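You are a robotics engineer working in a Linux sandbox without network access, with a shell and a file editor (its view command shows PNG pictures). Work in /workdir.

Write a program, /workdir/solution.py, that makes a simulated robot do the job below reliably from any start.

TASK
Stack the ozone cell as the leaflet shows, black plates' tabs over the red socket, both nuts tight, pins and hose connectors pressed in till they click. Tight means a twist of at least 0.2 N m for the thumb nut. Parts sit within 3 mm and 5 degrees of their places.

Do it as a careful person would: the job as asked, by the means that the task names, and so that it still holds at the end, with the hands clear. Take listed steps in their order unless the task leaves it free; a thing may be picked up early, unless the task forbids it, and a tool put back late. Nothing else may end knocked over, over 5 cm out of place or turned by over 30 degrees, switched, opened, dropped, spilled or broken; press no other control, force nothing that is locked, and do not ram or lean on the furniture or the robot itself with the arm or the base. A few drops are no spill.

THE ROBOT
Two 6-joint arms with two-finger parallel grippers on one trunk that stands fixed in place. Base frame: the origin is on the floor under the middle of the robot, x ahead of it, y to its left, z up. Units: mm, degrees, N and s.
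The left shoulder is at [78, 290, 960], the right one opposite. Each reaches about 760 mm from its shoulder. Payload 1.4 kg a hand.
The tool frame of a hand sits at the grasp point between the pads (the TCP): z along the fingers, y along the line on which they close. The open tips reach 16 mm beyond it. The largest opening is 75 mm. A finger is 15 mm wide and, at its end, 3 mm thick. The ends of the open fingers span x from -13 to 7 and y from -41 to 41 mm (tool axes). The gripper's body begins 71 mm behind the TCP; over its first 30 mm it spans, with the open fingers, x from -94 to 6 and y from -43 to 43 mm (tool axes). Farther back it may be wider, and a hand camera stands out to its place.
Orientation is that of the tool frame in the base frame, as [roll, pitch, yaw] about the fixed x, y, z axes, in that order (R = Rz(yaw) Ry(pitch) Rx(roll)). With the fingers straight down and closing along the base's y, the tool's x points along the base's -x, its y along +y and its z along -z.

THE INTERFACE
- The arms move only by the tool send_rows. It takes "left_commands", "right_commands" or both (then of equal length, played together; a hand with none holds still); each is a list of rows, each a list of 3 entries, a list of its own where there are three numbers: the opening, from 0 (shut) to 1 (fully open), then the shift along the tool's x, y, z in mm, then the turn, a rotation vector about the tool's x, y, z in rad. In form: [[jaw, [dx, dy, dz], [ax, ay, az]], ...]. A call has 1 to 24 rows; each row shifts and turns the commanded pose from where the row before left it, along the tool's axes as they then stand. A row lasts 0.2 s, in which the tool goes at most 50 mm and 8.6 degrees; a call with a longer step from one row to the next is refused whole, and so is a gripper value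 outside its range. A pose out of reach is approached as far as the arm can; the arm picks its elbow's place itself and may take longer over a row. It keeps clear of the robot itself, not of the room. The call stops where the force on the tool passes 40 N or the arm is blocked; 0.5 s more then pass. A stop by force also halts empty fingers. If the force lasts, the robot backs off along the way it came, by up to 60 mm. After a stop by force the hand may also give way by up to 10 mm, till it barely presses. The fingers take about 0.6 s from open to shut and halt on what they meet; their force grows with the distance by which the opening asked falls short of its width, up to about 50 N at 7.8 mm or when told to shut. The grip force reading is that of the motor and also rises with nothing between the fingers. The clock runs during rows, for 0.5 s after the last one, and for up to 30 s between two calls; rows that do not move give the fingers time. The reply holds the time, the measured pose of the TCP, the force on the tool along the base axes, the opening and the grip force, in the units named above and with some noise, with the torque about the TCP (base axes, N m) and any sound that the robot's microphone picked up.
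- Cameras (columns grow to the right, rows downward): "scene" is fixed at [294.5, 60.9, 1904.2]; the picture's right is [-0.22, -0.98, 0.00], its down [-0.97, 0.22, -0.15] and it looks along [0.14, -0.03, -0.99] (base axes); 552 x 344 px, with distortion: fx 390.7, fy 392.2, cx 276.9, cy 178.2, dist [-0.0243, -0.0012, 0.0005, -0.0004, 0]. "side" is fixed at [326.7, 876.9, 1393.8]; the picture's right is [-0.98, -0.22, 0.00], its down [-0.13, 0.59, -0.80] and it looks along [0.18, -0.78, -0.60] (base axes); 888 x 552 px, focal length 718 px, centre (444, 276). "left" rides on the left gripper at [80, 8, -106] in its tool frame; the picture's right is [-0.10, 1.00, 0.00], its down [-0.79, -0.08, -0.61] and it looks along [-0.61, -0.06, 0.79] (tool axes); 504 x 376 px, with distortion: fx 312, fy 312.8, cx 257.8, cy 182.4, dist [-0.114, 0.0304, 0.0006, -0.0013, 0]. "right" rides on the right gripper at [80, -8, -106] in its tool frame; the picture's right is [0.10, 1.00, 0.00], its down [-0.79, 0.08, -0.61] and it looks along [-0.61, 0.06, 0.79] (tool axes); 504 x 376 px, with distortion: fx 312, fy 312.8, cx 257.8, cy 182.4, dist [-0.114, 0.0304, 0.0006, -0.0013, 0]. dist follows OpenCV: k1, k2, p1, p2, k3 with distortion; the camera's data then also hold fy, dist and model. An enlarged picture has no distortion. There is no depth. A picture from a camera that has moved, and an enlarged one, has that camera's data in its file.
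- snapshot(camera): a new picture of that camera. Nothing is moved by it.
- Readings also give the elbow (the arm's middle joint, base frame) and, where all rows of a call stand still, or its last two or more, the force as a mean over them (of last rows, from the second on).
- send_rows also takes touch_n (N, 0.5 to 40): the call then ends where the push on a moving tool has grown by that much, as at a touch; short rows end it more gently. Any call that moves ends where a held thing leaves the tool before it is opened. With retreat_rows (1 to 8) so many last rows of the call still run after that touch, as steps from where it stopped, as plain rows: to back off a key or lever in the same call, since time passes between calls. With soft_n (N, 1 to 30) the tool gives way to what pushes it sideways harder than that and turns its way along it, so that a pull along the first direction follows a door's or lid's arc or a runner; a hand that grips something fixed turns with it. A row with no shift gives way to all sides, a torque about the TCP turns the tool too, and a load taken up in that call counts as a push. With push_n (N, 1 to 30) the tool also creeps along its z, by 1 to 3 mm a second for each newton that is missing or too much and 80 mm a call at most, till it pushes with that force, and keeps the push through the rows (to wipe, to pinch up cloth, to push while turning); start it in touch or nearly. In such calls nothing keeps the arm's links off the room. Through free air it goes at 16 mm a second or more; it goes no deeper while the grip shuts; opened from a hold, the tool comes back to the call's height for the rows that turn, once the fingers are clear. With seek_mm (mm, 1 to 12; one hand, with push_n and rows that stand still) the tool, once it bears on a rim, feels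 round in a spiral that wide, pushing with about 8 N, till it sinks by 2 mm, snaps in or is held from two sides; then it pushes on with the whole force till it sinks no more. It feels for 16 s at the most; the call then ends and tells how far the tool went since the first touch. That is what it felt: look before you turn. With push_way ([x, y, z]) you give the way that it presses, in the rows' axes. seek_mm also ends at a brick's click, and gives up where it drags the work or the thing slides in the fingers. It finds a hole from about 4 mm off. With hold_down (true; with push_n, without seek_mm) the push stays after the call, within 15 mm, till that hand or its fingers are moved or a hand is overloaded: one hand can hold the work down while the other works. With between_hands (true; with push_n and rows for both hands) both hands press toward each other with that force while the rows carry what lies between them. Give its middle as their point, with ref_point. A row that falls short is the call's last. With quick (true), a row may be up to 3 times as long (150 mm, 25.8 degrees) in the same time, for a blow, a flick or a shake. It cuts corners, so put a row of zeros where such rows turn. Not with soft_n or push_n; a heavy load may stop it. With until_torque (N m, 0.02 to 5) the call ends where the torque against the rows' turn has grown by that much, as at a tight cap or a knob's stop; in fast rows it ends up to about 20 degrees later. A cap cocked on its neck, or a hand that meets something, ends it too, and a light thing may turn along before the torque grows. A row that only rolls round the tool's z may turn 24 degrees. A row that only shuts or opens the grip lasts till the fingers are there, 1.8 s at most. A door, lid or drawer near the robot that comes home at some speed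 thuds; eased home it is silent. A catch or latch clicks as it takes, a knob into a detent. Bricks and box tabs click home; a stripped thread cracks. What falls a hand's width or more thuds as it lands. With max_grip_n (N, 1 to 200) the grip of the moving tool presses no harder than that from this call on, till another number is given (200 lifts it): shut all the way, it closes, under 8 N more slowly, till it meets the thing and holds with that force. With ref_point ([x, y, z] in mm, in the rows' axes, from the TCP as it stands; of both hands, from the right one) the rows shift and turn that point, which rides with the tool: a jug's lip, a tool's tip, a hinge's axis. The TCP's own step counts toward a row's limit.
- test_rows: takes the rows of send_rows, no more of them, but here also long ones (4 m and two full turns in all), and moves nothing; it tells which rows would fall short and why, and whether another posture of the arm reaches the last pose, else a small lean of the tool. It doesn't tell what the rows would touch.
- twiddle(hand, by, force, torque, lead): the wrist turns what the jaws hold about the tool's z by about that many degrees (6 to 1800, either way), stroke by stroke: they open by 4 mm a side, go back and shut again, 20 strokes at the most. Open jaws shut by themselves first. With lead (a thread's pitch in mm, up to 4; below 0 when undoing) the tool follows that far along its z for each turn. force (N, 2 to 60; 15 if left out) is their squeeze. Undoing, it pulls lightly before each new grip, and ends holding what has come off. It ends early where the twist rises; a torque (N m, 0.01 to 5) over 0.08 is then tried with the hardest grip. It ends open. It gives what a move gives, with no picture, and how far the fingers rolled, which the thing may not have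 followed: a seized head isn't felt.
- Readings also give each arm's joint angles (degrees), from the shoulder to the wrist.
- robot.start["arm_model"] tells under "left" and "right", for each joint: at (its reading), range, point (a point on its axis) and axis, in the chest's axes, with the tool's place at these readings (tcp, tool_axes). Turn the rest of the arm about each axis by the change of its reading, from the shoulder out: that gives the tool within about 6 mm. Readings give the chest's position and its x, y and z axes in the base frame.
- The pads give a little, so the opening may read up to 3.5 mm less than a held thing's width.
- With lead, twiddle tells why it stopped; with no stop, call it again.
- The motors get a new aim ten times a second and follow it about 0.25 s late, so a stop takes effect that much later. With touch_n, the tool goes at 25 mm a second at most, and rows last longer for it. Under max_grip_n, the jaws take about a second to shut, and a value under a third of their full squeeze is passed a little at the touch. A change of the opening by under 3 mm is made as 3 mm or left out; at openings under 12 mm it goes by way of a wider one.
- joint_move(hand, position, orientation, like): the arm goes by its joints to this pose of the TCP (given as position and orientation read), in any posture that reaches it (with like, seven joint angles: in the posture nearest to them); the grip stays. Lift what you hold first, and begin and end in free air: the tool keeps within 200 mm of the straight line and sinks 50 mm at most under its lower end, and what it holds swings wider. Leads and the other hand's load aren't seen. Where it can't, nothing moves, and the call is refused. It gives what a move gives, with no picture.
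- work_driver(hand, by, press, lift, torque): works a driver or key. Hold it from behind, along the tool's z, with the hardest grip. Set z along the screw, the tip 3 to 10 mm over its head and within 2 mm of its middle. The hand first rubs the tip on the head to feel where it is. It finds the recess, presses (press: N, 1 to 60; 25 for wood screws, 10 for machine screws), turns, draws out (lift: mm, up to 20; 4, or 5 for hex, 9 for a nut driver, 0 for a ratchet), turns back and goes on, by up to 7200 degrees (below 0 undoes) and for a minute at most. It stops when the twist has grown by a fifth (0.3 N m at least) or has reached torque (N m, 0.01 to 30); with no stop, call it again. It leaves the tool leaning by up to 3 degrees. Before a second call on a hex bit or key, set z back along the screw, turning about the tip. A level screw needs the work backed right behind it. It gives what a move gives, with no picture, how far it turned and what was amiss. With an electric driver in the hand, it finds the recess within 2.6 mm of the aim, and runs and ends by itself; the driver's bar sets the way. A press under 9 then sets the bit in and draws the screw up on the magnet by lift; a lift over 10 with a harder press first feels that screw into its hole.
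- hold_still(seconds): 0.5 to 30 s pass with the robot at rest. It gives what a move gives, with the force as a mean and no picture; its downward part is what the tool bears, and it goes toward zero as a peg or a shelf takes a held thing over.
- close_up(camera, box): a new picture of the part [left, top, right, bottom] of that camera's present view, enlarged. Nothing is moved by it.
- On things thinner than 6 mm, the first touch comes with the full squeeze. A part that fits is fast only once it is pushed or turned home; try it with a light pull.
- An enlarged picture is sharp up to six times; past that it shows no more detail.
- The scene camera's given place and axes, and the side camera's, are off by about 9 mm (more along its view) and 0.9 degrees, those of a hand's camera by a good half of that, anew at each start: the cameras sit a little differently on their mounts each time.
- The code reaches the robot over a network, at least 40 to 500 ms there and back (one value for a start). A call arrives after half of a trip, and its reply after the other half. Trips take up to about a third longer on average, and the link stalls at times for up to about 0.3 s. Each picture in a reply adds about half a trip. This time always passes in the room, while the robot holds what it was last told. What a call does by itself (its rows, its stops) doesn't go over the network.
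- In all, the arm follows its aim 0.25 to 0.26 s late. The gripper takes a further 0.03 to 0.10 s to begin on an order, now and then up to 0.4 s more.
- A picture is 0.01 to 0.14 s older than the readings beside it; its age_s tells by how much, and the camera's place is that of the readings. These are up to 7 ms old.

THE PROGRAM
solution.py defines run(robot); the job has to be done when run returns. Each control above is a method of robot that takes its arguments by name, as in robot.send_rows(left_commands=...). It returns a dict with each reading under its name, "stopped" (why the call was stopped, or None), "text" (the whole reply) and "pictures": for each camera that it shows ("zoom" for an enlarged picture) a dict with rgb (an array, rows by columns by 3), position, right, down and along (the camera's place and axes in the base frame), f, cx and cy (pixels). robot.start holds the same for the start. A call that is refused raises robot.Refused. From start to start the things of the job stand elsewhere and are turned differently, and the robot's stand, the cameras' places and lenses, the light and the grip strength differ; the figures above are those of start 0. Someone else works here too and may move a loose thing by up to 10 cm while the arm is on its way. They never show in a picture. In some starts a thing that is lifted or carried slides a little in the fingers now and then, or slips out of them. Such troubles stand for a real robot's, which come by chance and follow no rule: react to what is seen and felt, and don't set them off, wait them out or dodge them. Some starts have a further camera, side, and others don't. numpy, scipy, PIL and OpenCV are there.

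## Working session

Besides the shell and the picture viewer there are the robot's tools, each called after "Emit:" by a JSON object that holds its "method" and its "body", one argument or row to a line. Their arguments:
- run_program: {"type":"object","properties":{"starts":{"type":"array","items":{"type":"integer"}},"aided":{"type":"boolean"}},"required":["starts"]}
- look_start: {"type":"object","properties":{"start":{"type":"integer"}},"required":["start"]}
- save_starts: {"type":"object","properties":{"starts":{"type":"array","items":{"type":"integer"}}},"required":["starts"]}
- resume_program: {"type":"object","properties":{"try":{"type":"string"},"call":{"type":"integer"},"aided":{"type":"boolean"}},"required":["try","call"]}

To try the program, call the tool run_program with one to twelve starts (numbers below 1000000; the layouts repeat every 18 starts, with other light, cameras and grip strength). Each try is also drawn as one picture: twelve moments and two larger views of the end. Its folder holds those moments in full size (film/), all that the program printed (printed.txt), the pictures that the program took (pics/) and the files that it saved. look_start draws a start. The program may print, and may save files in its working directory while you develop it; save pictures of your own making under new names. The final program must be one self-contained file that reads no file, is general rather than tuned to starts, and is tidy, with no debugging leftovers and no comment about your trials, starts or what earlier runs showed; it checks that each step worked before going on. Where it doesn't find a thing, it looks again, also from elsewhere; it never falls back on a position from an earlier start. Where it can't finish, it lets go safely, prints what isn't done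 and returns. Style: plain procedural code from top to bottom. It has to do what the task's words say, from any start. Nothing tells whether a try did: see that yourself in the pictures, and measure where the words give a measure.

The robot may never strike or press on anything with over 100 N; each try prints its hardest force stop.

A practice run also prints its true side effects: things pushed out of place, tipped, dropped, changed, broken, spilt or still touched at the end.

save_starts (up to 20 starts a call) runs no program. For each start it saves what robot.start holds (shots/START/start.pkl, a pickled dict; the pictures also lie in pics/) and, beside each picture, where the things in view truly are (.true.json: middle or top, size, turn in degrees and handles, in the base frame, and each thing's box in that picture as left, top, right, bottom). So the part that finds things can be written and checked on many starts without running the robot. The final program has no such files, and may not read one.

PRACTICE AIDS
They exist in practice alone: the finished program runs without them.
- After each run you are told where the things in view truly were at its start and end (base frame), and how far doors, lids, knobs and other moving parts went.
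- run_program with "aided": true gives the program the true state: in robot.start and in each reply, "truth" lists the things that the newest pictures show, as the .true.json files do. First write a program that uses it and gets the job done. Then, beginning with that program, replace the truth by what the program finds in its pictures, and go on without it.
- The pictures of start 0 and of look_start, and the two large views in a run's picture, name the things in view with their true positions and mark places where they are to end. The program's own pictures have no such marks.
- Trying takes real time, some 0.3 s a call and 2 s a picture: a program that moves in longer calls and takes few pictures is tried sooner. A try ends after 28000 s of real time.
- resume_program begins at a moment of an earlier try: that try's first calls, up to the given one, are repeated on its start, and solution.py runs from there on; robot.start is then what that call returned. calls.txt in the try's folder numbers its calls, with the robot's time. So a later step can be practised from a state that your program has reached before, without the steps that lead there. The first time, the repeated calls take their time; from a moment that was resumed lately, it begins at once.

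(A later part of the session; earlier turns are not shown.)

View /workdir/tmp/a.png

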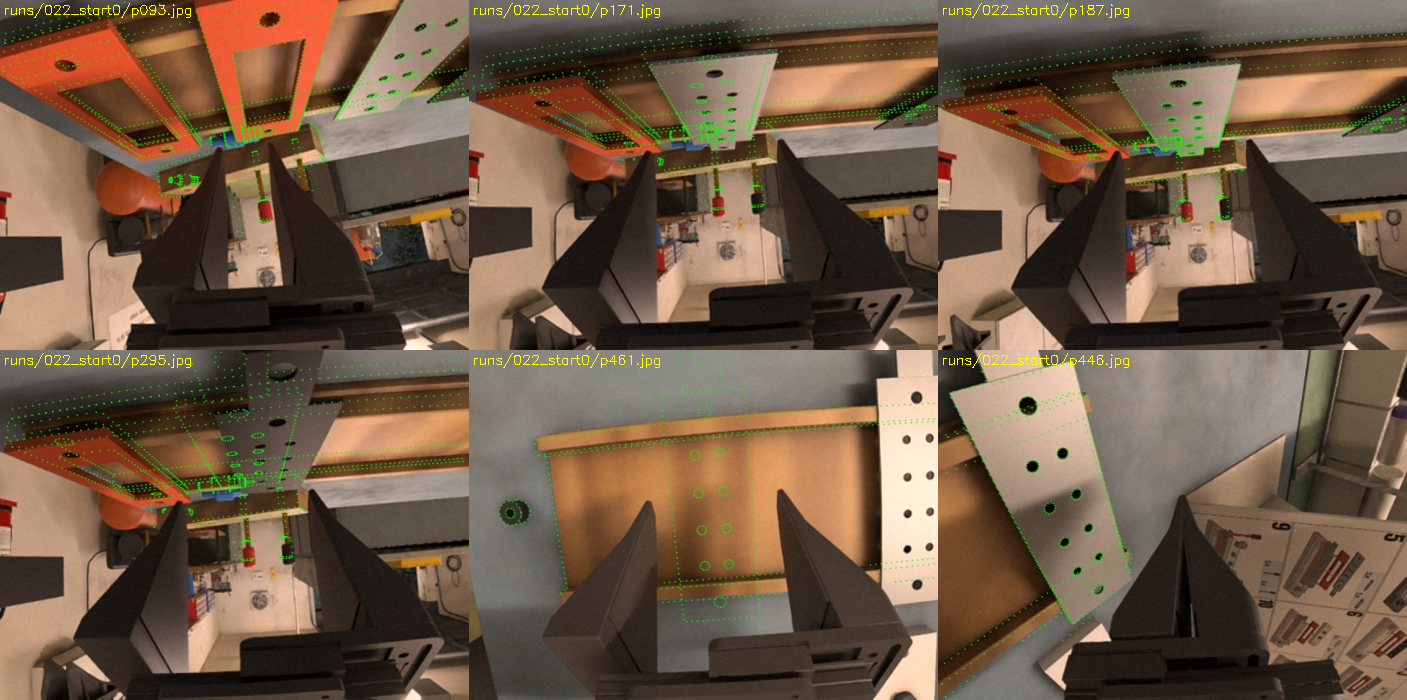

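```bash
cd /workdir; wc -l src/*.py dev/*.py; cat src/10_geometry.py src/20_models.py
```

```text
   163 src/10_geometry.py
   142 src/20_models.py
   140 src/30_edges.py
   173 src/40_motion.py
   206 src/50_seeing.py
   296 src/55_survey.py
   305 src/60_planning.py
   271 src/70_handling.py
    69 src/80_job.py
     2 dev/L.py
     9 dev/P.py
    61 dev/debug.py
    22 dev/dims.py
    84 dev/e10.py
    29 dev/e11.py
    20 dev/e12.py
    18 dev/e13.py
    29 dev/e14.py
    22 dev/e2.py
    21 dev/e3.py
    12 dev/e4.py
    35 dev/kin.py
    80 dev/lib0.py
     6 dev/m1.py
    21 dev/m2.py
    18 dev/meas.py
     6 dev/o1.py
    14 dev/o2.py
    23 dev/o3.py
     9 dev/o4.py
    13 dev/o5.py
    25 dev/o6.py
    21 dev/o7.py
    12 dev/q1.py
    20 dev/q2.py
    15 dev/q3.py
    26 dev/q4.py
     9 dev/t1.py
    13 dev/t10.py
    14 dev/t11.py
    15 dev/t12.py
    19 dev/t13.py
    27 dev/t2.py
    30 dev/t3.py
    14 dev/t4.py
    10 dev/t5.py
    11 dev/t6.py
    48 dev/t7.py
     8 dev/t8.py
   121 dev/vis0.py
  2777 total
"""Builds the ozone cell: gaskets and plates, end plate, bushes, nuts, pins, hose connectors.

The overhead camera finds the parts roughly. The hand cameras then fit edge models to
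them, which also tells how far the arms truly lie from their readings. Every part is
measured in the fingers before it is set down, and looked at again afterwards.
Lengths are in mm; poses are 4 x 4 matrices in the base frame.
"""
import cv2
import numpy as np
from scipy.spatial.transform import Rotation

rad, deg, norm = np.radians, np.degrees, np.linalg.norm
UP = np.array([0.0, 0.0, 1.0])
TABLE = 740.0
SIDE = {'left': 1.0, 'right': -1.0}
OTHER = {'left': 'right', 'right': 'left'}

S = {}        # the robot, its last reply and the estimate of the arms' errors
ARM = {}      # per hand: commanded pose, jaw, camera mount, what it holds
THINGS = []   # everything known on the table


class Trouble(Exception):
    """A step did not work out."""


# ---------------------------------------------------------------- geometry

def rx(a):
    c, s = np.cos(a), np.sin(a)
    return np.array([[1, 0, 0], [0, c, -s], [0, s, c]])


def ry(a):
    c, s = np.cos(a), np.sin(a)
    return np.array([[c, 0, s], [0, 1, 0], [-s, 0, c]])


def rz(a):
    c, s = np.cos(a), np.sin(a)
    return np.array([[c, -s, 0], [s, c, 0], [0, 0, 1]])


def rotm(v):
    return cv2.Rodrigues(np.asarray(v, float))[0]


def rotvec(R):
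    return Rotation.from_matrix(R).as_rotvec()


def pose(R=np.eye(3), p=(0, 0, 0)):
    T = np.eye(4)
    T[:3, :3], T[:3, 3] = R, p
    return T


def flat(x, y, z, yaw=0.0):
    return pose(rz(yaw), (x, y, z))


def inv(T):
    return pose(T[:3, :3].T, -T[:3, :3].T @ T[:3, 3])


def apply(T, P):
    return np.asarray(P, float) @ T[:3, :3].T + T[:3, 3]


def nudged(T, x):
    """T, shifted and turned along its own axes by the six numbers x."""
    return T @ pose(rotm(x[3:]), x[:3])


def twist(D):
    return np.r_[D[:3, 3], rotvec(D[:3, :3])]


def shifted(T, v):
    return pose(T[:3, :3], T[:3, 3] + v)


def raised(T, dz):
    return shifted(T, UP * dz)


def yaw_of(T):
    return np.arctan2(T[1, 0], T[0, 0])


def wrap(a):
    return (a + np.pi) % (2 * np.pi) - np.pi


def unit(v):
    return v / norm(v)


def heading(a):
    return np.array([np.cos(a), np.sin(a), 0.0])


def downward(yaw, lean=0.0, way=0.0):
    """Tool axes with the fingers down, turned by yaw, and leant to point toward the azimuth way."""
    return rotm(heading(way - np.pi / 2) * lean) @ rz(yaw) @ np.diag([-1.0, 1.0, -1.0])


# ---------------------------------------------------------------- kinematics

JOINT_LOW = rad([-140, -80, 24, -87, -87, -117])
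JOINT_HIGH = rad([140, 115, 172, 87, 87, 117])


def shoulder(hand):
    return np.array([60.0, 300.0 * SIDE[hand], 960.0])


def bearing(hand, p):
    d = p - shoulder(hand)
    return np.arctan2(d[1], d[0])


def reach_to(hand, p):
    return norm((p - shoulder(hand))[:2])


def forward(hand, q):
    R = rz(q[0])
    p = shoulder(hand) + R @ [20, 0, 0]
    for angle, link in zip(q[1:4], ([0, 0, 264], [-60, 0, 245], [0, 0, 74])):
        R = R @ ry(angle)
        p = p + R @ link
    R = R @ rx(q[4]) @ rz(q[5])
    return pose(R, p + R @ [44, 0, 166.4])


def inverse(hand, T):
    """Joint angles for one tool pose or many, elbow up; NaN where a pose is out of reach."""
    R = T[..., :3, :3]
    w = R @ [-44, 0, -166.4] + T[..., :3, 3] - shoulder(hand)
    turn = np.arctan2(w[..., 1], w[..., 0])
    c, s = np.cos(turn)[..., None], np.sin(turn)[..., None]
    ahead, aside = c * R[..., 0, :] + s * R[..., 1, :], c * R[..., 1, :] - s * R[..., 0, :]
    pitch = np.arctan2(ahead[..., 2], R[..., 2, 2]) % (2 * np.pi)
    r, z = np.hypot(w[..., 0], w[..., 1]) - 20 - 74 * np.sin(pitch), w[..., 2] - 74 * np.cos(pitch)
    fore = np.hypot(60, 245)
    c = (r * r + z * z - 264 ** 2 - fore ** 2) / (2 * 264 * fore)
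    bend = np.where(np.abs(c) <= 1, np.arccos(c.clip(-1, 1)), np.nan)
    upper = np.arctan2(r, z) - np.arctan2(fore * np.sin(bend), 264 + fore * c)
    elbow = bend + np.arctan2(60, 245)
    return np.stack([turn, upper, elbow, pitch - upper - elbow,
                     -np.arcsin(aside[..., 2].clip(-1, 1)), np.arctan2(aside[..., 0], aside[..., 1])], -1)


def jacobian(hand, q):
    """Motion of the TCP and turn of the tool, in base axes, for each joint."""
    T = forward(hand, q)
    J = np.zeros((6, 6))
    for j, e in enumerate(np.eye(6) * 1e-5):
        U = forward(hand, q + e)
        D = U[:3, :3] @ T[:3, :3].T
        J[:, j] = np.r_[U[:3, 3] - T[:3, 3], D[2, 1], D[0, 2], D[1, 0]] / 1e-5
    return J
# ---------------------------------------------------------------- shapes of the parts

def box(x0, x1, y0, y1, z0, z1, foot=True):
    return 'box', np.array([x0, y0, z0], float), np.array([x1, y1, z1], float), foot


def rod(x, r, z0, z1, foot=True, top=None):
    return 'rod', x, 0.0, r, z0, z1, foot, r if top is None else top


def ring(x, y, r, z):
    return 'ring', x, y, r, z


def frame(x0, x1, y0, y1, z):
    return 'frame', x0, x1, y0, y1, z


FLAT = ('gasket', 'black plate', 'grey plate', 'end plate')
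THICK = dict(zip(FLAT, (5.0, 2.0, 2.0, 12.0)))
STUD_X, SOCKET_X, PORT_X = 62.0, 98.5, 20.0
FEET, BED_Z, STUD_Z, SOCKET_Z = 4.0, 24.0, 94.5, 22.0

PLATE = ([box(-75, 75, -26, 26, 0, 2), box(74, 109, -12, 12, 0, 2), ring(SOCKET_X, 0, 5, 2)]
         + [ring(x, 0, 4, 2) for x in (-STUD_X, STUD_X)]
         + [ring(x, y, 3, 2) for x in (-36, -12, 12, 36) for y in (-8, 8)])
PIN = [rod(0, 3, 1.5, 58), rod(0, 7.5, 59.5, 80), rod(0, 7.5, 80, 82, False, 5.5)]
SHAPE = {
    'gasket': [box(-75, 75, -26, 26, 0, 5), frame(-46, 46, -16, 16, 5),
               ring(STUD_X, 0, 4, 5), ring(-STUD_X, 0, 4, 5)],
    'black plate': PLATE,
    'grey plate': PLATE,
    'end plate': [box(-75, 75, -26, 26, 0, 12)]
    + [s for k in (-1, 1) for s in (ring(k * STUD_X, 0, 4, 12), rod(k * PORT_X, 9, 12, 18),
                                    ring(k * PORT_X, 0, 4.3, 18))],
    'base': [box(-119.4, 119.4, -49.7, 49.7, 0, 10), box(-75, 75, -26, 26, 10, BED_Z)]
    + [s for k in (-1, 1) for s in (rod(k * STUD_X, 3, BED_Z, 77), rod(k * STUD_X, 3, 77, 93, False),
                                    rod(k * STUD_X, 3, 93, STUD_Z, False, 2), rod(k * SOCKET_X, 10, 10, SOCKET_Z),
                                    ring(k * SOCKET_X, 0, 3.2, SOCKET_Z),
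                                    frame(k * SOCKET_X - 18, k * SOCKET_X + 18, 29, 43, 10.2))],
    'bush': [rod(0, 8.8, 0, 9.9), ring(0, 0, 3.6, 10)],
    'nut': [rod(0, 13, 6, 16), rod(0, 7, 0, 6), ring(0, 0, 3.2, 16)],
    'red pin': PIN,
    'black pin': PIN,
    'connector': [rod(0, 3, 0, 1.3, top=4), rod(0, 4, 1.3, 14, False), rod(0, 7, 14, 15, top=8), rod(0, 8, 15, 31, False),
                  rod(0, 8, 31, 32, False, 7), rod(0, 5, 32, 37.2, False), rod(0, 5.6, 37.2, 42.3, top=4.6),
                  rod(0, 5.6, 42.3, 47.5, top=4.6), ring(0, 0, 3, 47.5)],
    'holder': [box(-100, 100, -22.5, 22.5, 0, 35)],
    'rack': [box(-59, 59, -156, 156, 0, 5), box(-59, -49, -156, 156, 5, 17), box(49, 59, -156, 156, 5, 17)],
    'small rack': [box(-59, 59, -32, 32, 0, 5), box(-59, -49, -32, 32, 5, 17), box(49, 59, -32, 32, 5, 17)],
}

# Corners of a finger: x, thickness outward from the pad, z.
FINGER = np.array([[6, 0, 16], [7.4, 1.9, 14.6], [8.3, 6.4, -13.5], [7.6, 24.9, -55],
                   [-8.7, 0, 16.8], [-36.3, 0, -30]])
FINGER_EDGES = [(0, 1), (1, 2), (2, 3), (0, 4), (4, 5)]


def finger(points, side, width):
    return np.asarray(points, float) * [1, side, 1] + [0, side * width / 2, 0]


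def segment(a, b, step):
    a, b = np.array(a, float), np.array(b, float)
    n = max(1, int(norm(b - a) / step))
    return a + np.outer((np.arange(n) + 0.5) / n, b - a), np.tile(unit(b - a), (n, 1))


def circle(x, y, r, z, step):
    n = max(12, int(3 * np.pi * r / step))
    a = np.arange(n) * 2 * np.pi / n
    return (np.c_[x + r * np.cos(a), y + r * np.sin(a), np.full(n, z)],
            np.c_[-np.sin(a), np.cos(a), np.zeros(n)])


def hidden(shape, eye, P, grow=-0.3):
    """Which of the points P lie behind the shape's solids as seen from the eye."""
    d = P - eye
    d = np.where(np.abs(d) < 1e-9, 1e-9, d)
    end = 1 - 0.6 / norm(d, axis=1)
    out = np.zeros(len(P), bool)
    for s in shape:
        if s[0] == 'part':
            back = inv(s[2])
            out |= hidden(s[1], apply(back, eye), apply(back, P), grow)
            continue
        if s[0] == 'box':
            a, b = (s[1] - grow - eye) / d, (s[2] + grow - eye) / d
            t0, t1 = np.minimum(a, b).max(1), np.maximum(a, b).min(1)
        elif s[0] == 'rod':
            o = eye[:2] - s[1:3]
            A, B = (d[:, :2] ** 2).sum(1), d[:, :2] @ o
            root = np.sqrt(np.maximum(B * B - A * (o @ o - (min(s[3], s[7]) + grow) ** 2), 0))
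            a, b = (s[4] - grow - eye[2]) / d[:, 2], (s[5] + grow - eye[2]) / d[:, 2]
            t0 = np.maximum((-B - root) / A, np.minimum(a, b))
            t1 = np.minimum((-B + root) / A, np.maximum(a, b))
        else:
            continue
        out |= (t0 < t1) & (t0 < end) & (t1 > 0)
    return out


def outline(shape, eye, step):
    """Points and tangents along those edges of a shape that the eye sees."""
    E = []
    for s in shape:
        if s[0] == 'part':
            P, t = outline(s[1], apply(inv(s[2]), eye), step)
            E.append((apply(s[2], P), t @ s[2][:3, :3].T))
        elif s[0] == 'line':
            E.append(segment(s[1], s[2], step))
        elif s[0] == 'ring':
            E.append(circle(*s[1:], step))
        elif s[0] == 'frame':
            _, x0, x1, y0, y1, z = s
            c = [(x0, y0, z), (x1, y0, z), (x1, y1, z), (x0, y1, z)]
            E += [segment(c[i - 1], c[i], step) for i in range(4)]
        elif s[0] == 'box':
            (x0, y0, z0), (x1, y1, z1) = s[1], s[2]
            c = [(x0, y0), (x1, y0), (x1, y1), (x0, y1)]
            faces = [eye[1] < y0, eye[0] > x1, eye[1] > y1, eye[0] < x0]
            for i in range(4):
                a, b = c[i], c[(i + 1) % 4]
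                E.append(segment((*a, z1), (*b, z1), step))
                if faces[i] and s[3]:
                    E.append(segment((*a, z0), (*b, z0), step))
                if (faces[i] or faces[i - 1]) and z1 - z0 > 6:
                    E.append(segment((*a, z0), (*a, z1), step))
        else:
            _, x, y, r0, z0, z1, foot, r1 = s
            for r, z, cap in [(r1, z1, eye[2] > z1)] + [(r0, z0, eye[2] < z0)] * foot:
                P, t = circle(x, y, r, z, step)
                m = cap | (((eye[:2] - P[:, :2]) * (P[:, :2] - [x, y])).sum(1) > 0)
                E.append((P[m], t[m]))
            o = eye[:2] - [x, y]
            graze = (r0 + (r1 - r0) * (eye[2] - z0) / (z1 - z0)) / max(norm(o), 1e-6)
            if abs(graze) < 0.95:
                for a in np.arctan2(o[1], o[0]) + np.array([1, -1]) * np.arccos(graze):
                    E.append(segment([x, y, z0] + r0 * heading(a), [x, y, z1] + r1 * heading(a), step))
    P, t = (np.concatenate(a) for a in zip(*E))
    m = ~hidden(shape, eye, P)
    return P[m], t[m]
```

```bash
cd /workdir; cat src/40_motion.py
```

```text
# ---------------------------------------------------------------- moving the arms

# How far friction keeps a moving joint behind its aim, how far off it can hold a resting one,
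# and how stiff the joints are (N mm per rad).
FRICTION = rad([0.18, 0.75, 0.25, 0.22, 0.22, 0.24])
STICTION = rad([0.3, 0.9, 0.75, 0.5, 0.45, 0.4])
STIFFNESS = np.array([80e3, 80e3, 80e3, 10e3, 10e3, 10e3])
# Joints come to rest most evenly when they always make their last motion the same way.
LAST_WAY = np.array([1, 1, 1, -1, 1, 1])
SHOULDER = np.eye(6)[1]


def call(name, **arguments):
    S['reply'] = getattr(S['robot'], name)(**arguments)
    return S['reply']


def reading(hand):
    reply = S['reply']
    R = Rotation.from_euler('xyz', reply[hand + '_orientation'], degrees=True).as_matrix()
    return pose(R, reply[hand + '_position'])


def read_joints(hand):
    q = inverse(hand, reading(hand))
    if np.isnan(q).any():
        a, s = rad(S['reply'][hand + '_joint angles']), SIDE[hand]
        q = np.array([-s * a[0], a[1], a[3], a[4], -s * (a[5] - np.pi / 2), -s * a[6]])
    return q


def offsets(hand):
    """How far the joints truly stand from their readings."""
    x = S['x'][ARM[hand]['slot']:][:12]
    return x[:6] + x[6:]


def shift_of(hand):
    """How far the shoulder truly stands from its given place."""
    return S['x'][ARM[hand]['slot'] + 12:][:3]


def true_pose(hand, q):
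    return shifted(forward(hand, q + offsets(hand)), shift_of(hand))


def true_joints(hand, T):
    """The readings at which the tool truly has this pose, or these poses; NaN where out of reach."""
    return inverse(hand, pose(p=-shift_of(hand)) @ T) - offsets(hand)


def tool(hand):
    """Where the tool truly is."""
    return true_pose(hand, read_joints(hand))


def aim(hand):
    """Where the tool is truly meant to be."""
    return true_pose(hand, ARM[hand]['q'])


def joints_for(hand, T):
    q = true_joints(hand, T)
    if np.isnan(q).any():
        raise Trouble('a pose is out of reach')
    return q


def width(hand):
    return S['reply'][hand + '_grip_width']


def resync(hand):
    ARM[hand].update(q=read_joints(hand), sent=reading(hand), way=np.zeros(6), push=np.zeros(6))


def play(hand, path, pace=1.0, **options):
    """Send the arm through joint aims, in rows short enough, making up for sag and friction."""
    arm = ARM[hand]
    aims, last = [], arm['q']
    for q in path:
        a, b = forward(hand, last), forward(hand, q)
        n = int(max(norm((b - a)[:3, 3]) / 42, deg(np.abs(q - last).max()) / 7, deg(norm(twist(inv(a) @ b)[3:])) / 7) / pace) + 1
        aims += [last + (q - last) * k / n for k in range(1, n + 1)]
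        last = q
    rows, sent = [], arm['sent']
    for q in aims:
        arm['way'] = np.clip(arm['way'] + 4 * (q - arm['q']) / FRICTION, -1, 1)
        arm['q'] = q
        goal = forward(hand, q + arm['trim'] + arm['push'] + FRICTION * arm['way'])
        whole = twist(inv(sent) @ goal)
        for left in range(int(max(norm(whole[:3]) / 49, deg(norm(whole[3:])) / 8.4)) + 1, 0, -1):
            # The robot takes rows to 0.1 mm and 0.01 degrees; what is cut off goes into the next row.
            move = twist(inv(sent) @ goal) / left
            move = np.r_[move[:3].round(1), rad(deg(move[3:]).round(2))]
            rows.append([arm['jaw'], move[:3].tolist(), move[3:].tolist()])
            sent = nudged(sent, move)
    arm['sent'] = sent
    for i in range(0, len(rows), 24):
        send(hand, rows[i:i + 24], **options)


def send(hand, rows, **options):
    stopped = call('send_rows', **{hand + '_commands': rows}, **options)['stopped']
    if stopped:
        resync(hand)
        raise Trouble(f'the {hand} arm was stopped: {stopped}')


def jaws(hand, opening, force=200):
    ARM[hand]['jaw'] = float(np.clip(opening / 75, 0, 1))
    send(hand, [[ARM[hand]['jaw'], [0, 0, 0], [0, 0, 0]]], max_grip_n=force)
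    return width(hand)


def line(hand, T, step=8.0):
    """Go straight to T in steps of about so many mm, slowing down at the end."""
    A = aim(hand)
    way, turn = (T - A)[:3, 3], rotvec(A[:3, :3].T @ T[:3, :3])
    n = int(max(norm(way) / step, deg(norm(turn)) / 5)) + 1
    speeds = np.r_[np.ones(n), 0.7, 0.45, 0.25, 0.1, 0]
    play(hand, [joints_for(hand, pose(A[:3, :3] @ rotm(turn * s), A[:3, 3] + way * s))
                for s in np.cumsum(speeds) / speeds.sum()])


def retrim(hand, share=1.0):
    """Aim further by what the joints now fall short."""
    arm = ARM[hand]
    arm['trim'] = np.clip(arm['trim'] + share * (arm['q'] - read_joints(hand)), -2 * STICTION, 2 * STICTION)


def swung(hand, q, dz):
    """These joints with only the shoulder turned, so that the tool rises by about dz."""
    return q - SHOULDER * dz / reach_to(hand, forward(hand, q)[:3, 3])


def risen(hand, q, dz):
    """These joints with the tool straight higher by dz where the arm reaches that, else swung higher."""
    up = true_joints(hand, raised(true_pose(hand, q), dz))
    return up if (up > JOINT_LOW + rad([3, 3, 8, 3, 3, 3])).all() and (up < JOINT_HIGH - rad(3)).all() else swung(hand, q, dz)


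def rise(hand, dz, step=8.0):
    q, n = ARM[hand]['q'], int(dz / step) + 1
    top = risen(hand, q, dz)
    play(hand, [q + (top - q) * min(k / n, 1) for k in range(1, n + 3)])


def landing_miss(hand, T, points):
    """By how much points that ride with the tool would miss their places at T, if only the shoulder went on."""
    q, goal = read_joints(hand), apply(T, points)
    for _ in range(2):
        q = swung(hand, q, (goal - apply(true_pose(hand, q), points))[:, 2].mean())
    return (apply(true_pose(hand, q), points) - goal)[:, :2]


def hover(hand, T, height, points, tolerance, tries=6):
    """Come to rest so that the shoulder alone, going down by height, takes the tool to T."""
    q = swung(hand, joints_for(hand, T), height)
    back = q - 2 * STICTION * LAST_WAY
    for k in range(tries):
        play(hand, [back] * 3 + [q + (back - q) * (1 - s) ** 2 for s in np.arange(1, 13) / 12] + [q], pace=0.4)
        miss = norm(landing_miss(hand, T, points), axis=1).max()
        if miss < tolerance * (1 + 0.15 * k) and abs((q - read_joints(hand))[1]) < rad(0.5):
            break
        retrim(hand, 0.9 if k == 0 else 0.6)
    return miss


def sink(hand, depth, step=2.0):
    """Go down by the shoulder alone."""
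    q, n = ARM[hand]['q'], int(depth / step) + 1
    play(hand, [swung(hand, q, -depth * min(k / n, 1)) for k in range(1, n + 2)])
```

```bash
cd /workdir; cat src/70_handling.py
```

```text
# ---------------------------------------------------------------- getting about

def travel(hand, q):
    """Go to these joints, rising on the way as far as it takes to pass over everything."""
    arm, maps = ARM[hand], height_maps()
    P, tips = hand_points(hand, width(hand))
    if arm['held'] is not None:
        load = apply(arm['held']['grip'], points_of(arm['held']['shape']))
        P, tips = np.r_[P, load], np.r_[tips, np.ones(len(load), bool)]
    heights = np.array([forward(hand, end)[2, 3] for end in (arm['q'], q)])
    for lift in (0, 20, 40, 60, 80, 100, 130, 160, 200, 250):
        up, over = (risen(hand, end, dz) for end, dz in zip((arm['q'], q), np.maximum(heights.min() + lift - heights, 0)))
        way = np.linspace(up, over, int(deg(np.abs(over - up).max()) / 1.5) + 2)
        if headroom(maps, np.array([true_pose(hand, step) for step in way]), P, tips & False)[1].min() > 6:
            break
    path = []
    for a, b in ((arm['q'], up), (over, q)):
        path.append([*np.linspace(a, b, int(norm((forward(hand, a) - forward(hand, b))[:3, 3]) / 22) + 2)[1:], b])
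    play(hand, path[0] + [over] + path[1] + [q])


def park(hand, swing=75):
    """Fold an arm away to its side."""
    q = rad([swing * SIDE[hand], -5, 105, 80, 0, 0])
    if np.abs(ARM[hand]['q'] - q).max() > 0.01:
        travel(hand, q)


def use(hand):
    if ARM[OTHER[hand]]['q'][0] * SIDE[OTHER[hand]] < rad(70):
        park(OTHER[hand])


def viewpoints(hand, target, distance=230):
    """Tool poses from which the hand's camera has the target in full view, the easiest first."""
    maps, way = height_maps(), bearing(hand, target)
    sight = ARM[hand]['mount'][:3, :3] @ unit(np.array([0, -0.15, 1]))
    Ts = []
    for lean in range(0, 61, 15):
        for roll in range(-90, 91, 30):
            R = downward(way + rad(roll), rad(lean), way)
            if (R @ sight)[2] < -0.55:
                Ts.append(pose(R, target - R @ (ARM[hand]['mount'][:3, 3] + sight * distance)))
    Ts = np.array(Ts)
    cost = strain(hand, Ts) + 40 * (Ts[:, :3, :3] @ sight)[:, 2]
    cost[headroom(maps, Ts, *hand_points(hand, 75))[1] < 25] = np.inf
    return [Ts[i] for i in np.argsort(cost) if np.isfinite(cost[i])]


def learn_arm(hand):
    """Look at the rack and the base from several sides, which tells how the arm truly lies."""
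    use(hand)
    jaws(hand, 75)
    base = things('base')[0]['T']
    rack = min(things('rack'), key=lambda r: reach_to(hand, r['T'][:3, 3]))['T']
    targets = [apply(rack, [0, 0, 17]), apply(rack, [0, 0, 17]), apply(base, [0, 0, 30]), apply(base, [0, 0, 30])]
    found, last = 0, None
    for k, target in enumerate(targets):
        views = viewpoints(hand, target, 280 if k == 0 else 230)[:8]
        if not views:
            continue
        last = views[0] if k % 2 == 0 else min(views, key=lambda T: T[:3, 0] @ last[:3, 0])
        travel(hand, joints_for(hand, last))
        pic = photo(hand)
        if found or get_bearings(pic):
            found += len(observe_all(pic))
        dbg('learn', hand, found, deg(offsets(hand)), pic=pic)
    if not found:
        raise Trouble(f'the {hand} camera finds none of the parts')
    ARM[hand]['learnt'] = True


# ---------------------------------------------------------------- taking a part

def look_at(hand, thing):
    """Find a resting thing from where the hand is."""
    pic = photo(hand)
    observe_all(pic, but=thing)
    if thing['kind'] not in FLAT:
        pic = photo(hand, middle_of(thing['kind'], thing['T']), 110)
    found = observe(pic, thing, 0.5)
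    if not found:
        set_pose(thing, thing['T'], 8, 6)
        found = observe(pic, thing, 0.65)
    dbg('look', thing['kind'], S['last fit'][1:], thing['T'][:3, 3], pic=pic)
    if not found:
        thing['state'] = 'lost'
        raise Trouble(f'the {thing["kind"]} is not where it was')


def measure(hand, pic):
    """Find how the part sits in the fingers; True where it shows there."""
    thing, mount = ARM[hand]['held'], ARM[hand]['mount']
    pic['screens'] = []
    grip, best = thing['grip'], (0.0,)
    axes = np.kron(np.eye(2), grip[:3, :3])
    prior = axes.T @ np.diag(1 / np.square([3, 0.7, 3, 0.03, 0.1, 0.02])) @ axes
    for dx, dz in [(0, 0)] + [heading(a)[:2] * r for r in (3, 7) for a in np.arange(6) * np.pi / 3]:
        start = inv(mount) @ shifted(grip, [dx, 0, dz])
        T, share, count, _ = fit(pic, thing['shape'], start, prior, spans=(9, 6, 4, 3, 2, 1.5, 1.5), T0=inv(mount) @ grip)
        best = max(best, (share, mount @ T), key=lambda b: b[0])
        if share > min(0.9, thing['share'] - 0.04):
            break
    dbg('held', thing['kind'], best[0], count, twist(inv(grip) @ best[-1]) * [1, 1, 1, 57, 57, 57] if best[0] else '', width(hand))
    if best[0] > 0.45:
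        thing.update(share=best[0], grip=best[1])
    thing['T'] = tool(hand) @ thing['grip']
    return best[0] > 0.45


def lower_onto(hand, T, height, points, tolerance=1.5):
    """Bring the tool down to T from so high over it; gives how far above T it ends."""
    hover(hand, raised(T, height - 3), 3, points, tolerance, tries=4)
    line(hand, T, 3)
    for _ in range(3):
        short = tool(hand)[2, 3] - T[2, 3]
        if short < 0.8 or short > 6:
            break
        sink(hand, short + 0.3, 1)
    return tool(hand)[2, 3] - T[2, 3]


def take(thing, move):
    hand, g = move['hand'], move['grip']
    arm = ARM[hand]
    use(hand)
    jaws(hand, g['opening'])
    top = apply(thing['T'], points_of(thing['shape']))[:, 2].max()
    tips = np.concatenate([finger(PAD[:2], side, g['opening']) for side in (-1, 1)])
    height = top - apply(thing['T'] @ g['G'], tips)[:, 2].min() + 4
    travel(hand, risen(hand, joints_for(hand, thing['T'] @ g['G']), height + 25))
    look_at(hand, thing)
    T = thing['T'] @ g['G']
    short = lower_onto(hand, T, height, tips)
    dbg('down', short, (tool(hand) - T)[:3, 3], S['reply'][hand + '_force'])
    if short > 3:
        raise Trouble(f'the fingers do not get down beside the {thing["kind"]}')
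    grip = inv(tool(hand)) @ thing['T']
    held = jaws(hand, 0)
    if not 0.6 * g['across'] < held < g['across'] + 3:
        raise Trouble(f'the fingers missed the {thing["kind"]}')
    grip[1, 3] = inv(g['G'])[1, 3]
    thing.update(grip=grip, state='held', across=held, share=1.0, home=thing['T'], move=move)
    arm['held'] = thing
    rise(hand, 12, 3)
    rise(hand, 35 if thing['kind'].endswith('pin') else 20)
    still_held(hand)


def still_held(hand):
    if width(hand) < 0.7 * ARM[hand]['held']['across']:
        raise Trouble(f'the {ARM[hand]["held"]["kind"]} has slipped out')


def let_go(hand, opening, T, state):
    """Open the fingers; the part is expected to come to rest at T."""
    thing = ARM[hand]['held']
    jaws(hand, opening)
    set_pose(thing, T, 1.0 if state == 'set' else 4.0, 1.0 if state == 'set' else 4.0)
    thing['state'], ARM[hand]['held'] = state, None


def same_way(kind, T, like):
    """Of the poses that are all one for this part, that nearest to the pose like."""
    return max(T @ turns_of(kind), key=lambda U: np.trace(U[:3, :3].T @ like[:3, :3]))


def lay_down(move):
    hand, g = move['hand'], move['grip']
    thing = ARM[hand]['held']
    T = raised(move['spot']['T'] @ move['turned'], move['drop'] + 0.5)
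    travel(hand, risen(hand, joints_for(hand, T), 30))
    still_held(hand)
    measure(hand, photo(hand))
    place = same_way(thing['kind'], move['spot']['T'], T @ thing['grip'])
    T = raised(T, raised(place, move['drop'] + 0.5)[2, 3] - (T @ thing['grip'])[2, 3])
    lower_onto(hand, T, 14, np.zeros((1, 3)), 2.5)
    lying = tool(hand) @ thing['grip']
    let_go(hand, g['opening'], pose(place[:3, :3], np.r_[lying[:2, 3], place[2, 3]]), 'loose')
    rise(hand, 30, 5)


def put_aside(hand):
    """Lay what a hand holds on the nearest free place."""
    thing = ARM[hand]['held']
    maps, g = height_maps(thing), dict(thing['move']['grip'], G=inv(thing['grip']))
    moves = []
    for spot in spare_spots(thing, maps):
        cost, turned, drop = (v[0] for v in rate(hand, thing['kind'], [g], spot, maps, False))
        moves.append((cost + spot['cost'] + norm((spot['T'] - thing['home'])[:3, 3]) / 10,
                      {'hand': hand, 'grip': g, 'spot': spot, 'turned': turned, 'drop': drop}))
    lay_down(min(moves, key=lambda m: m[0])[1])


def drag(thing, move):
    """Hook the fingertips behind a flat part and draw it nearer."""
    hand = move['hand']
    use(hand)
    jaws(hand, move['opening'])
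    travel(hand, risen(hand, joints_for(hand, thing['T'] @ move['hook']), 45))
    look_at(hand, thing)
    T = raised(thing['T'] @ move['hook'], -1.5)
    hover(hand, T, 12, np.zeros((1, 3)), 2.0, tries=4)
    sink(hand, tool(hand)[2, 3] - T[2, 3])
    length = norm(move['shift']) + 8
    for d in np.linspace(0, length, int(length / 22) + 2)[1:]:
        goal = shifted(T, unit(move['shift']) * d)
        line(hand, goal, 4)
        dbg('drag', d, (tool(hand) - goal)[:3, 3], S['reply'][hand + '_force'])
        retrim(hand, 0.7)
    line(hand, shifted(aim(hand), UP * 6 - unit(move['shift']) * 8), 4)
    ARM[hand]['trim'] = np.zeros(6)
    rise(hand, 30)
    set_pose(thing, shifted(thing['T'], move['shift']), 5, 4)


# ---------------------------------------------------------------- putting parts over the studs

def look_at_base(hand, small=False):
    """One picture for the base and for the part in the fingers."""
    pic = photo(hand)
    held = measure(hand, pic)
    seen = observe_all(pic)
    dbg('base', [t['kind'] for t in seen], S['last fit'][1:], deg(offsets(hand)), pic=pic)
    return held


def over_the_studs(move, goal_now):
    """Lower the held part over one stud or both, trying round about where it does not go on."""
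    hand = move['hand']
    thing = ARM[hand]['held']
    kind = thing['kind']
    holes_at = np.array([[-STUD_X, 0, 0], [STUD_X, 0, 0]] if kind in FLAT else [[0.0, 0, 0]])
    like = goal_now()['T'] @ move['turned'] @ thing['grip']

    def tool_at(z, dx=0.0, dy=0.0, turn=0.0):
        B, T = things('base')[0]['T'], same_way(kind, goal_now()['T'], like)
        T = shifted(T, B[:3, :3] @ [dx, dy, z - (inv(B) @ T)[2, 3]])
        return T @ pose(rz(turn)) @ inv(thing['grip'])

    def height():
        return (inv(things('base')[0]['T']) @ tool(hand) @ thing['grip'])[2, 3]

    aside = [tool_at(STUD_Z + 18, 0, dy) for dy in (50, -50)] if kind in FLAT else []
    aside = [T for T in aside if np.isfinite(strain(hand, T))][:1] + [tool_at(STUD_Z + 18)]
    travel(hand, joints_for(hand, aside[0]))
    hover(hand, aside[0], 0, np.zeros((1, 3)), 99, tries=1)
    still_held(hand)
    look_at_base(hand)
    step = 1.9 if kind in FLAT else 1.2
    for k, (dx, dy) in enumerate([(0, 0), (0, 0)] + [heading(a)[:2] * step for a in rad([0, 120, 240, 180, 300, 60])]):
        miss = hover(hand, tool_at(STUD_Z, dx, dy), 7, apply(thing['grip'], holes_at), 0.5)
        sink(hand, height() - STUD_Z + 13)
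        dbg('land', k, miss, (inv(things('base')[0]['T']) @ tool(hand) @ thing['grip'])[:3, 3], S['reply'][hand + '_force'], width(hand))
        if height() < STUD_Z - 6:
            break
        look_at_base(hand)
        dbg('  at', (inv(things('base')[0]['T']) @ tool(hand) @ thing['grip'])[:3, 3])
        play(hand, [swung(hand, ARM[hand]['q'], 20)] * 2, pace=0.3)
    else:
        raise Trouble(f'the {kind} does not go over the studs')
    level = (inv(things('base')[0]['T']) @ goal_now()['T'])[2, 3]
    line(hand, tool_at(level + move['drop'] + 1), 4)
    dbg('low', level, height(), S['reply'][hand + '_force'], width(hand))
    let_go(hand, move['grip']['opening'], same_way(kind, goal_now()['T'], like), 'set')
    rise(hand, 40)
    pic = photo(hand)
    observe_all(pic)
    set_pose(thing, thing['T'], 1.5, 1.5, np.r_[4, rad([3, 3])])
    share = observe(pic, thing)
    dbg('set', share, twist(inv(goal_now()['T']) @ thing['T']) * [1, 1, 1, 57, 57, 57], pic=pic)
```

```bash
cd /workdir; cat src/80_job.py; cat dev/debug.py dev/m1.py
```

```text
# ---------------------------------------------------------------- the job

STEPS = ([(kind, 0) for kind in ['gasket', 'black plate', 'gasket', 'grey plate'] * 2 + ['gasket', 'end plate']]
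         + [('bush', 1), ('bush', -1), ('nut', 1), ('nut', -1), ('red pin', 1), ('black pin', -1),
            ('connector', 1), ('connector', -1)])


def level_for(step):
    return BED_Z + sum(THICK.get(kind, 0) for kind, _ in STEPS[:step])


def choose(step):
    """Which part to use for a step, and its first move. One that lies in front of the next plate goes first."""
    kind, slot = STEPS[step]
    following = [k for k, _ in STEPS[step + 1:] if k in FLAT[1:3]][:1] if kind in FLAT else []
    options = []
    for thing in things(kind, state='loose'):
        cost, move = best_move(thing, goal_of(kind, slot, level_for(step)))
        in_front = any(norm((t['T'] - thing['T'])[:2, 3]) < 100 for t in things(*following, state='loose'))
        options.append((cost - 100 * in_front - 200 * (thing is S.get('in work')), thing, move))
    if not options or np.isinf(min(o[0] for o in options)):
        raise Trouble(f'no {kind} can be reached')
    return min(options, key=lambda o: o[0])[1:]


def do_step(step):
    kind, slot = STEPS[step]
    for _ in range(6):
        thing, move = choose(step)
        S['in work'] = thing
        dbg('move', step, kind, thing['T'][:3, 3], move=(thing, move))
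        if 'hook' in move:
            drag(thing, move)
            continue
        take(thing, move)
        if not move['final']:
            lay_down(move)
            continue
        return seat(move, kind, slot, step)


def seat(move, kind, slot, step):
    over_the_studs(move, lambda: goal_of(kind, slot, level_for(step)))


def recover():
    """After a mishap: put down what is still held, get the hands clear and look at everything again."""
    for hand, arm in ARM.items():
        thing = arm['held']
        if thing is not None and width(hand) < 0.7 * thing['across']:
            thing.update(T=tool(hand) @ thing['grip'], state='lost')
            arm['held'] = None
        if arm['q'][0] * SIDE[hand] < rad(70):
            if arm['held'] is None:
                jaws(hand, width(hand) + 12)
            rise(hand, 60)
        if arm['held'] is not None:
            put_aside(hand)
    survey()


def attempt(step):
    for _ in range(4):
        try:
            return do_step(step)
        except Trouble as trouble:
            dbg('TROUBLE', trouble)
            recover()
    raise Trouble('gave up')
import pickle, time, traceback
np.set_printoptions(precision=1,suppress=True,linewidth=200)
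D={'calls':0,'n':0,'t0':time.time(),'log':[]}
def draw(pic,items,k=1):
    im=cv2.resize(pic['rgb'][:,:,::-1],None,fx=k,fy=k,interpolation=cv2.INTER_CUBIC)
    for shape,T,col in items:
        P,uv,n=edge_points(pic,shape,T,6)
        for u in (uv+.5)*k-.5: cv2.circle(im,(int(u[0]*16),int(u[1]*16)),8,col,-1,cv2.LINE_AA,4)
    return im
def desc(thing,m):
    if 'hook' in m:
        T=thing['T']@m['hook']; return '%s-drag%d(l%d,o%d)'%(m['hand'][0],norm(m['shift']),deg(np.arccos(-T[2,2])),m['opening'])
    T=thing['T']@m['grip']['G']; U=m['spot']['T']@m['turned']; f=lambda T:'%d/%d'%(round(deg(np.arcsin(-T[2,0]))),round(deg(np.arcsin(T[2,1]))))
    return '%s[w%d %s>%s d%d]%s'%(m['hand'][0],m['grip']['across'],f(T),f(U),m['drop'],'' if m['final'] else '@%d,%d,%d'%tuple(m['spot']['T'][:3,3]))
def fmt(a):
    if isinstance(a,(float,np.floating)): return '%.2f'%a if abs(a)<10 else '%.1f'%a
    if isinstance(a,(tuple,list)): return '('+' '.join(map(fmt,a))+')'
    return ' '.join(str(a).split()).replace('[ ','[')
def dbg(*a,pic=None,move=None):
    s=' '.join(map(fmt,a))
    if move: s+=' '+desc(*move)
    if pic is not None:
        name='p%03d'%D['calls']; s+=' <%s>'%name
        d={k:v for k,v in pic.items() if isinstance(k,str) and k not in('gx','gy','screens')}
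        d['C']=camera_of(pic)[0]; back=inv(d['C']); items=[]
        for t in THINGS:
            if t['state']=='held' and 'hand' in pic and ARM[pic['hand']]['held'] is t: items.append((t['shape'],inv(ARM[pic['hand']]['mount'])@t['grip'],(0,255,255),t['kind']))
            elif t['state'] in('loose','set','lost'): items.append((t['shape'],back@t['T'],(0,255,0),t['kind']))
        d['things']=[(i[3],i[1]) for i in items]; pic['screens']=[]
        if 'hand' in pic: d['mount']=ARM[pic['hand']]['mount']
        pickle.dump(d,open(name+'.pkl','wb')); cv2.imwrite(name+'.jpg',draw(pic,[i[:3] for i in items],1.5))
    open('log.txt','a').write('%d %s\n'%(D['calls'],s))
_call,_call_camera=call,call_camera
def call(name,**a):
    D['calls']+=1; r=_call(name,**a)
    for h in SIDE:
        if h+'_commands' in a and 'trim' in ARM[h]: D['log'].append((D['calls'],h,ARM[h]['q'].copy(),ARM[h]['trim'].copy(),ARM[h]['way'].copy(),ARM[h]['push'].copy(),read_joints(h),r[h+'_force'],r[h+'_moment'],r[h+'_grip_width'],ARM[h]['held'] is not None))
    x=[l for l in r['text'].split('\n') if l.strip() and not l.startswith(('left','right','chest','clock'))]
    if x or r['stopped']: dbg('  TEXT',' / '.join(x)[:260])
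    return r
def call_camera(name,**a):
    D['calls']+=1; return _call_camera(name,**a)
def checkpoint(name):
    pickle.dump(({k:v for k,v in S.items() if k not in('robot',) and not(isinstance(k,tuple))},ARM,THINGS,D['calls']),open('ck_%s.pkl'%name,'wb')); pickle.dump(D['log'],open('joints.pkl','wb'))
    dbg('CK',name,'clock',S['reply']['clock'],'real %.0f'%(time.time()-D['t0']))
def restore(robot,path):
    s,a,t,D['calls']=pickle.load(open('/workdir/runs/'+path+'.pkl','rb')); S.clear(); S.update(s,robot=robot); ARM.clear(); ARM.update(a); THINGS[:]=t
    for x in THINGS: x['shape']=SHAPE[x['kind']]
def side(name,P,half=60,cam='side'):
    sd=S['views'][cam]; u,v=pixels(sd,apply(inv(given_pose(sd)),np.array(P,float)))
    p=call_camera('close_up',camera=cam,box=[int(u-half*1.6),int(v-half),int(u+half*1.6),int(v+half)]); cv2.imwrite(name+'.jpg',p['rgb'][:,:,::-1])
def opening_moves(robot):
    begin(robot); S['views']={k:{a:b for a,b in v.items() if a!='rgb'} for k,v in robot.start['pictures'].items()}
    survey(); dbg('survey',[t['kind'] for t in THINGS].__len__())
    for h in SIDE: learn_arm(h)
    checkpoint('start')
def guarded(f):
    def run(robot):
        try: f(robot)
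        except Exception: dbg('EXC',traceback.format_exc()[-700:]); checkpoint('exc'); print('EXC')
    return run
@guarded
def run(robot):
    opening_moves(robot)
    for h in SIDE: dbg(h,deg(offsets(h)),shift_of(h),ARM[h]['mount'][:3,3])
    for step in range(12):
        attempt(step); checkpoint(str(step))
```

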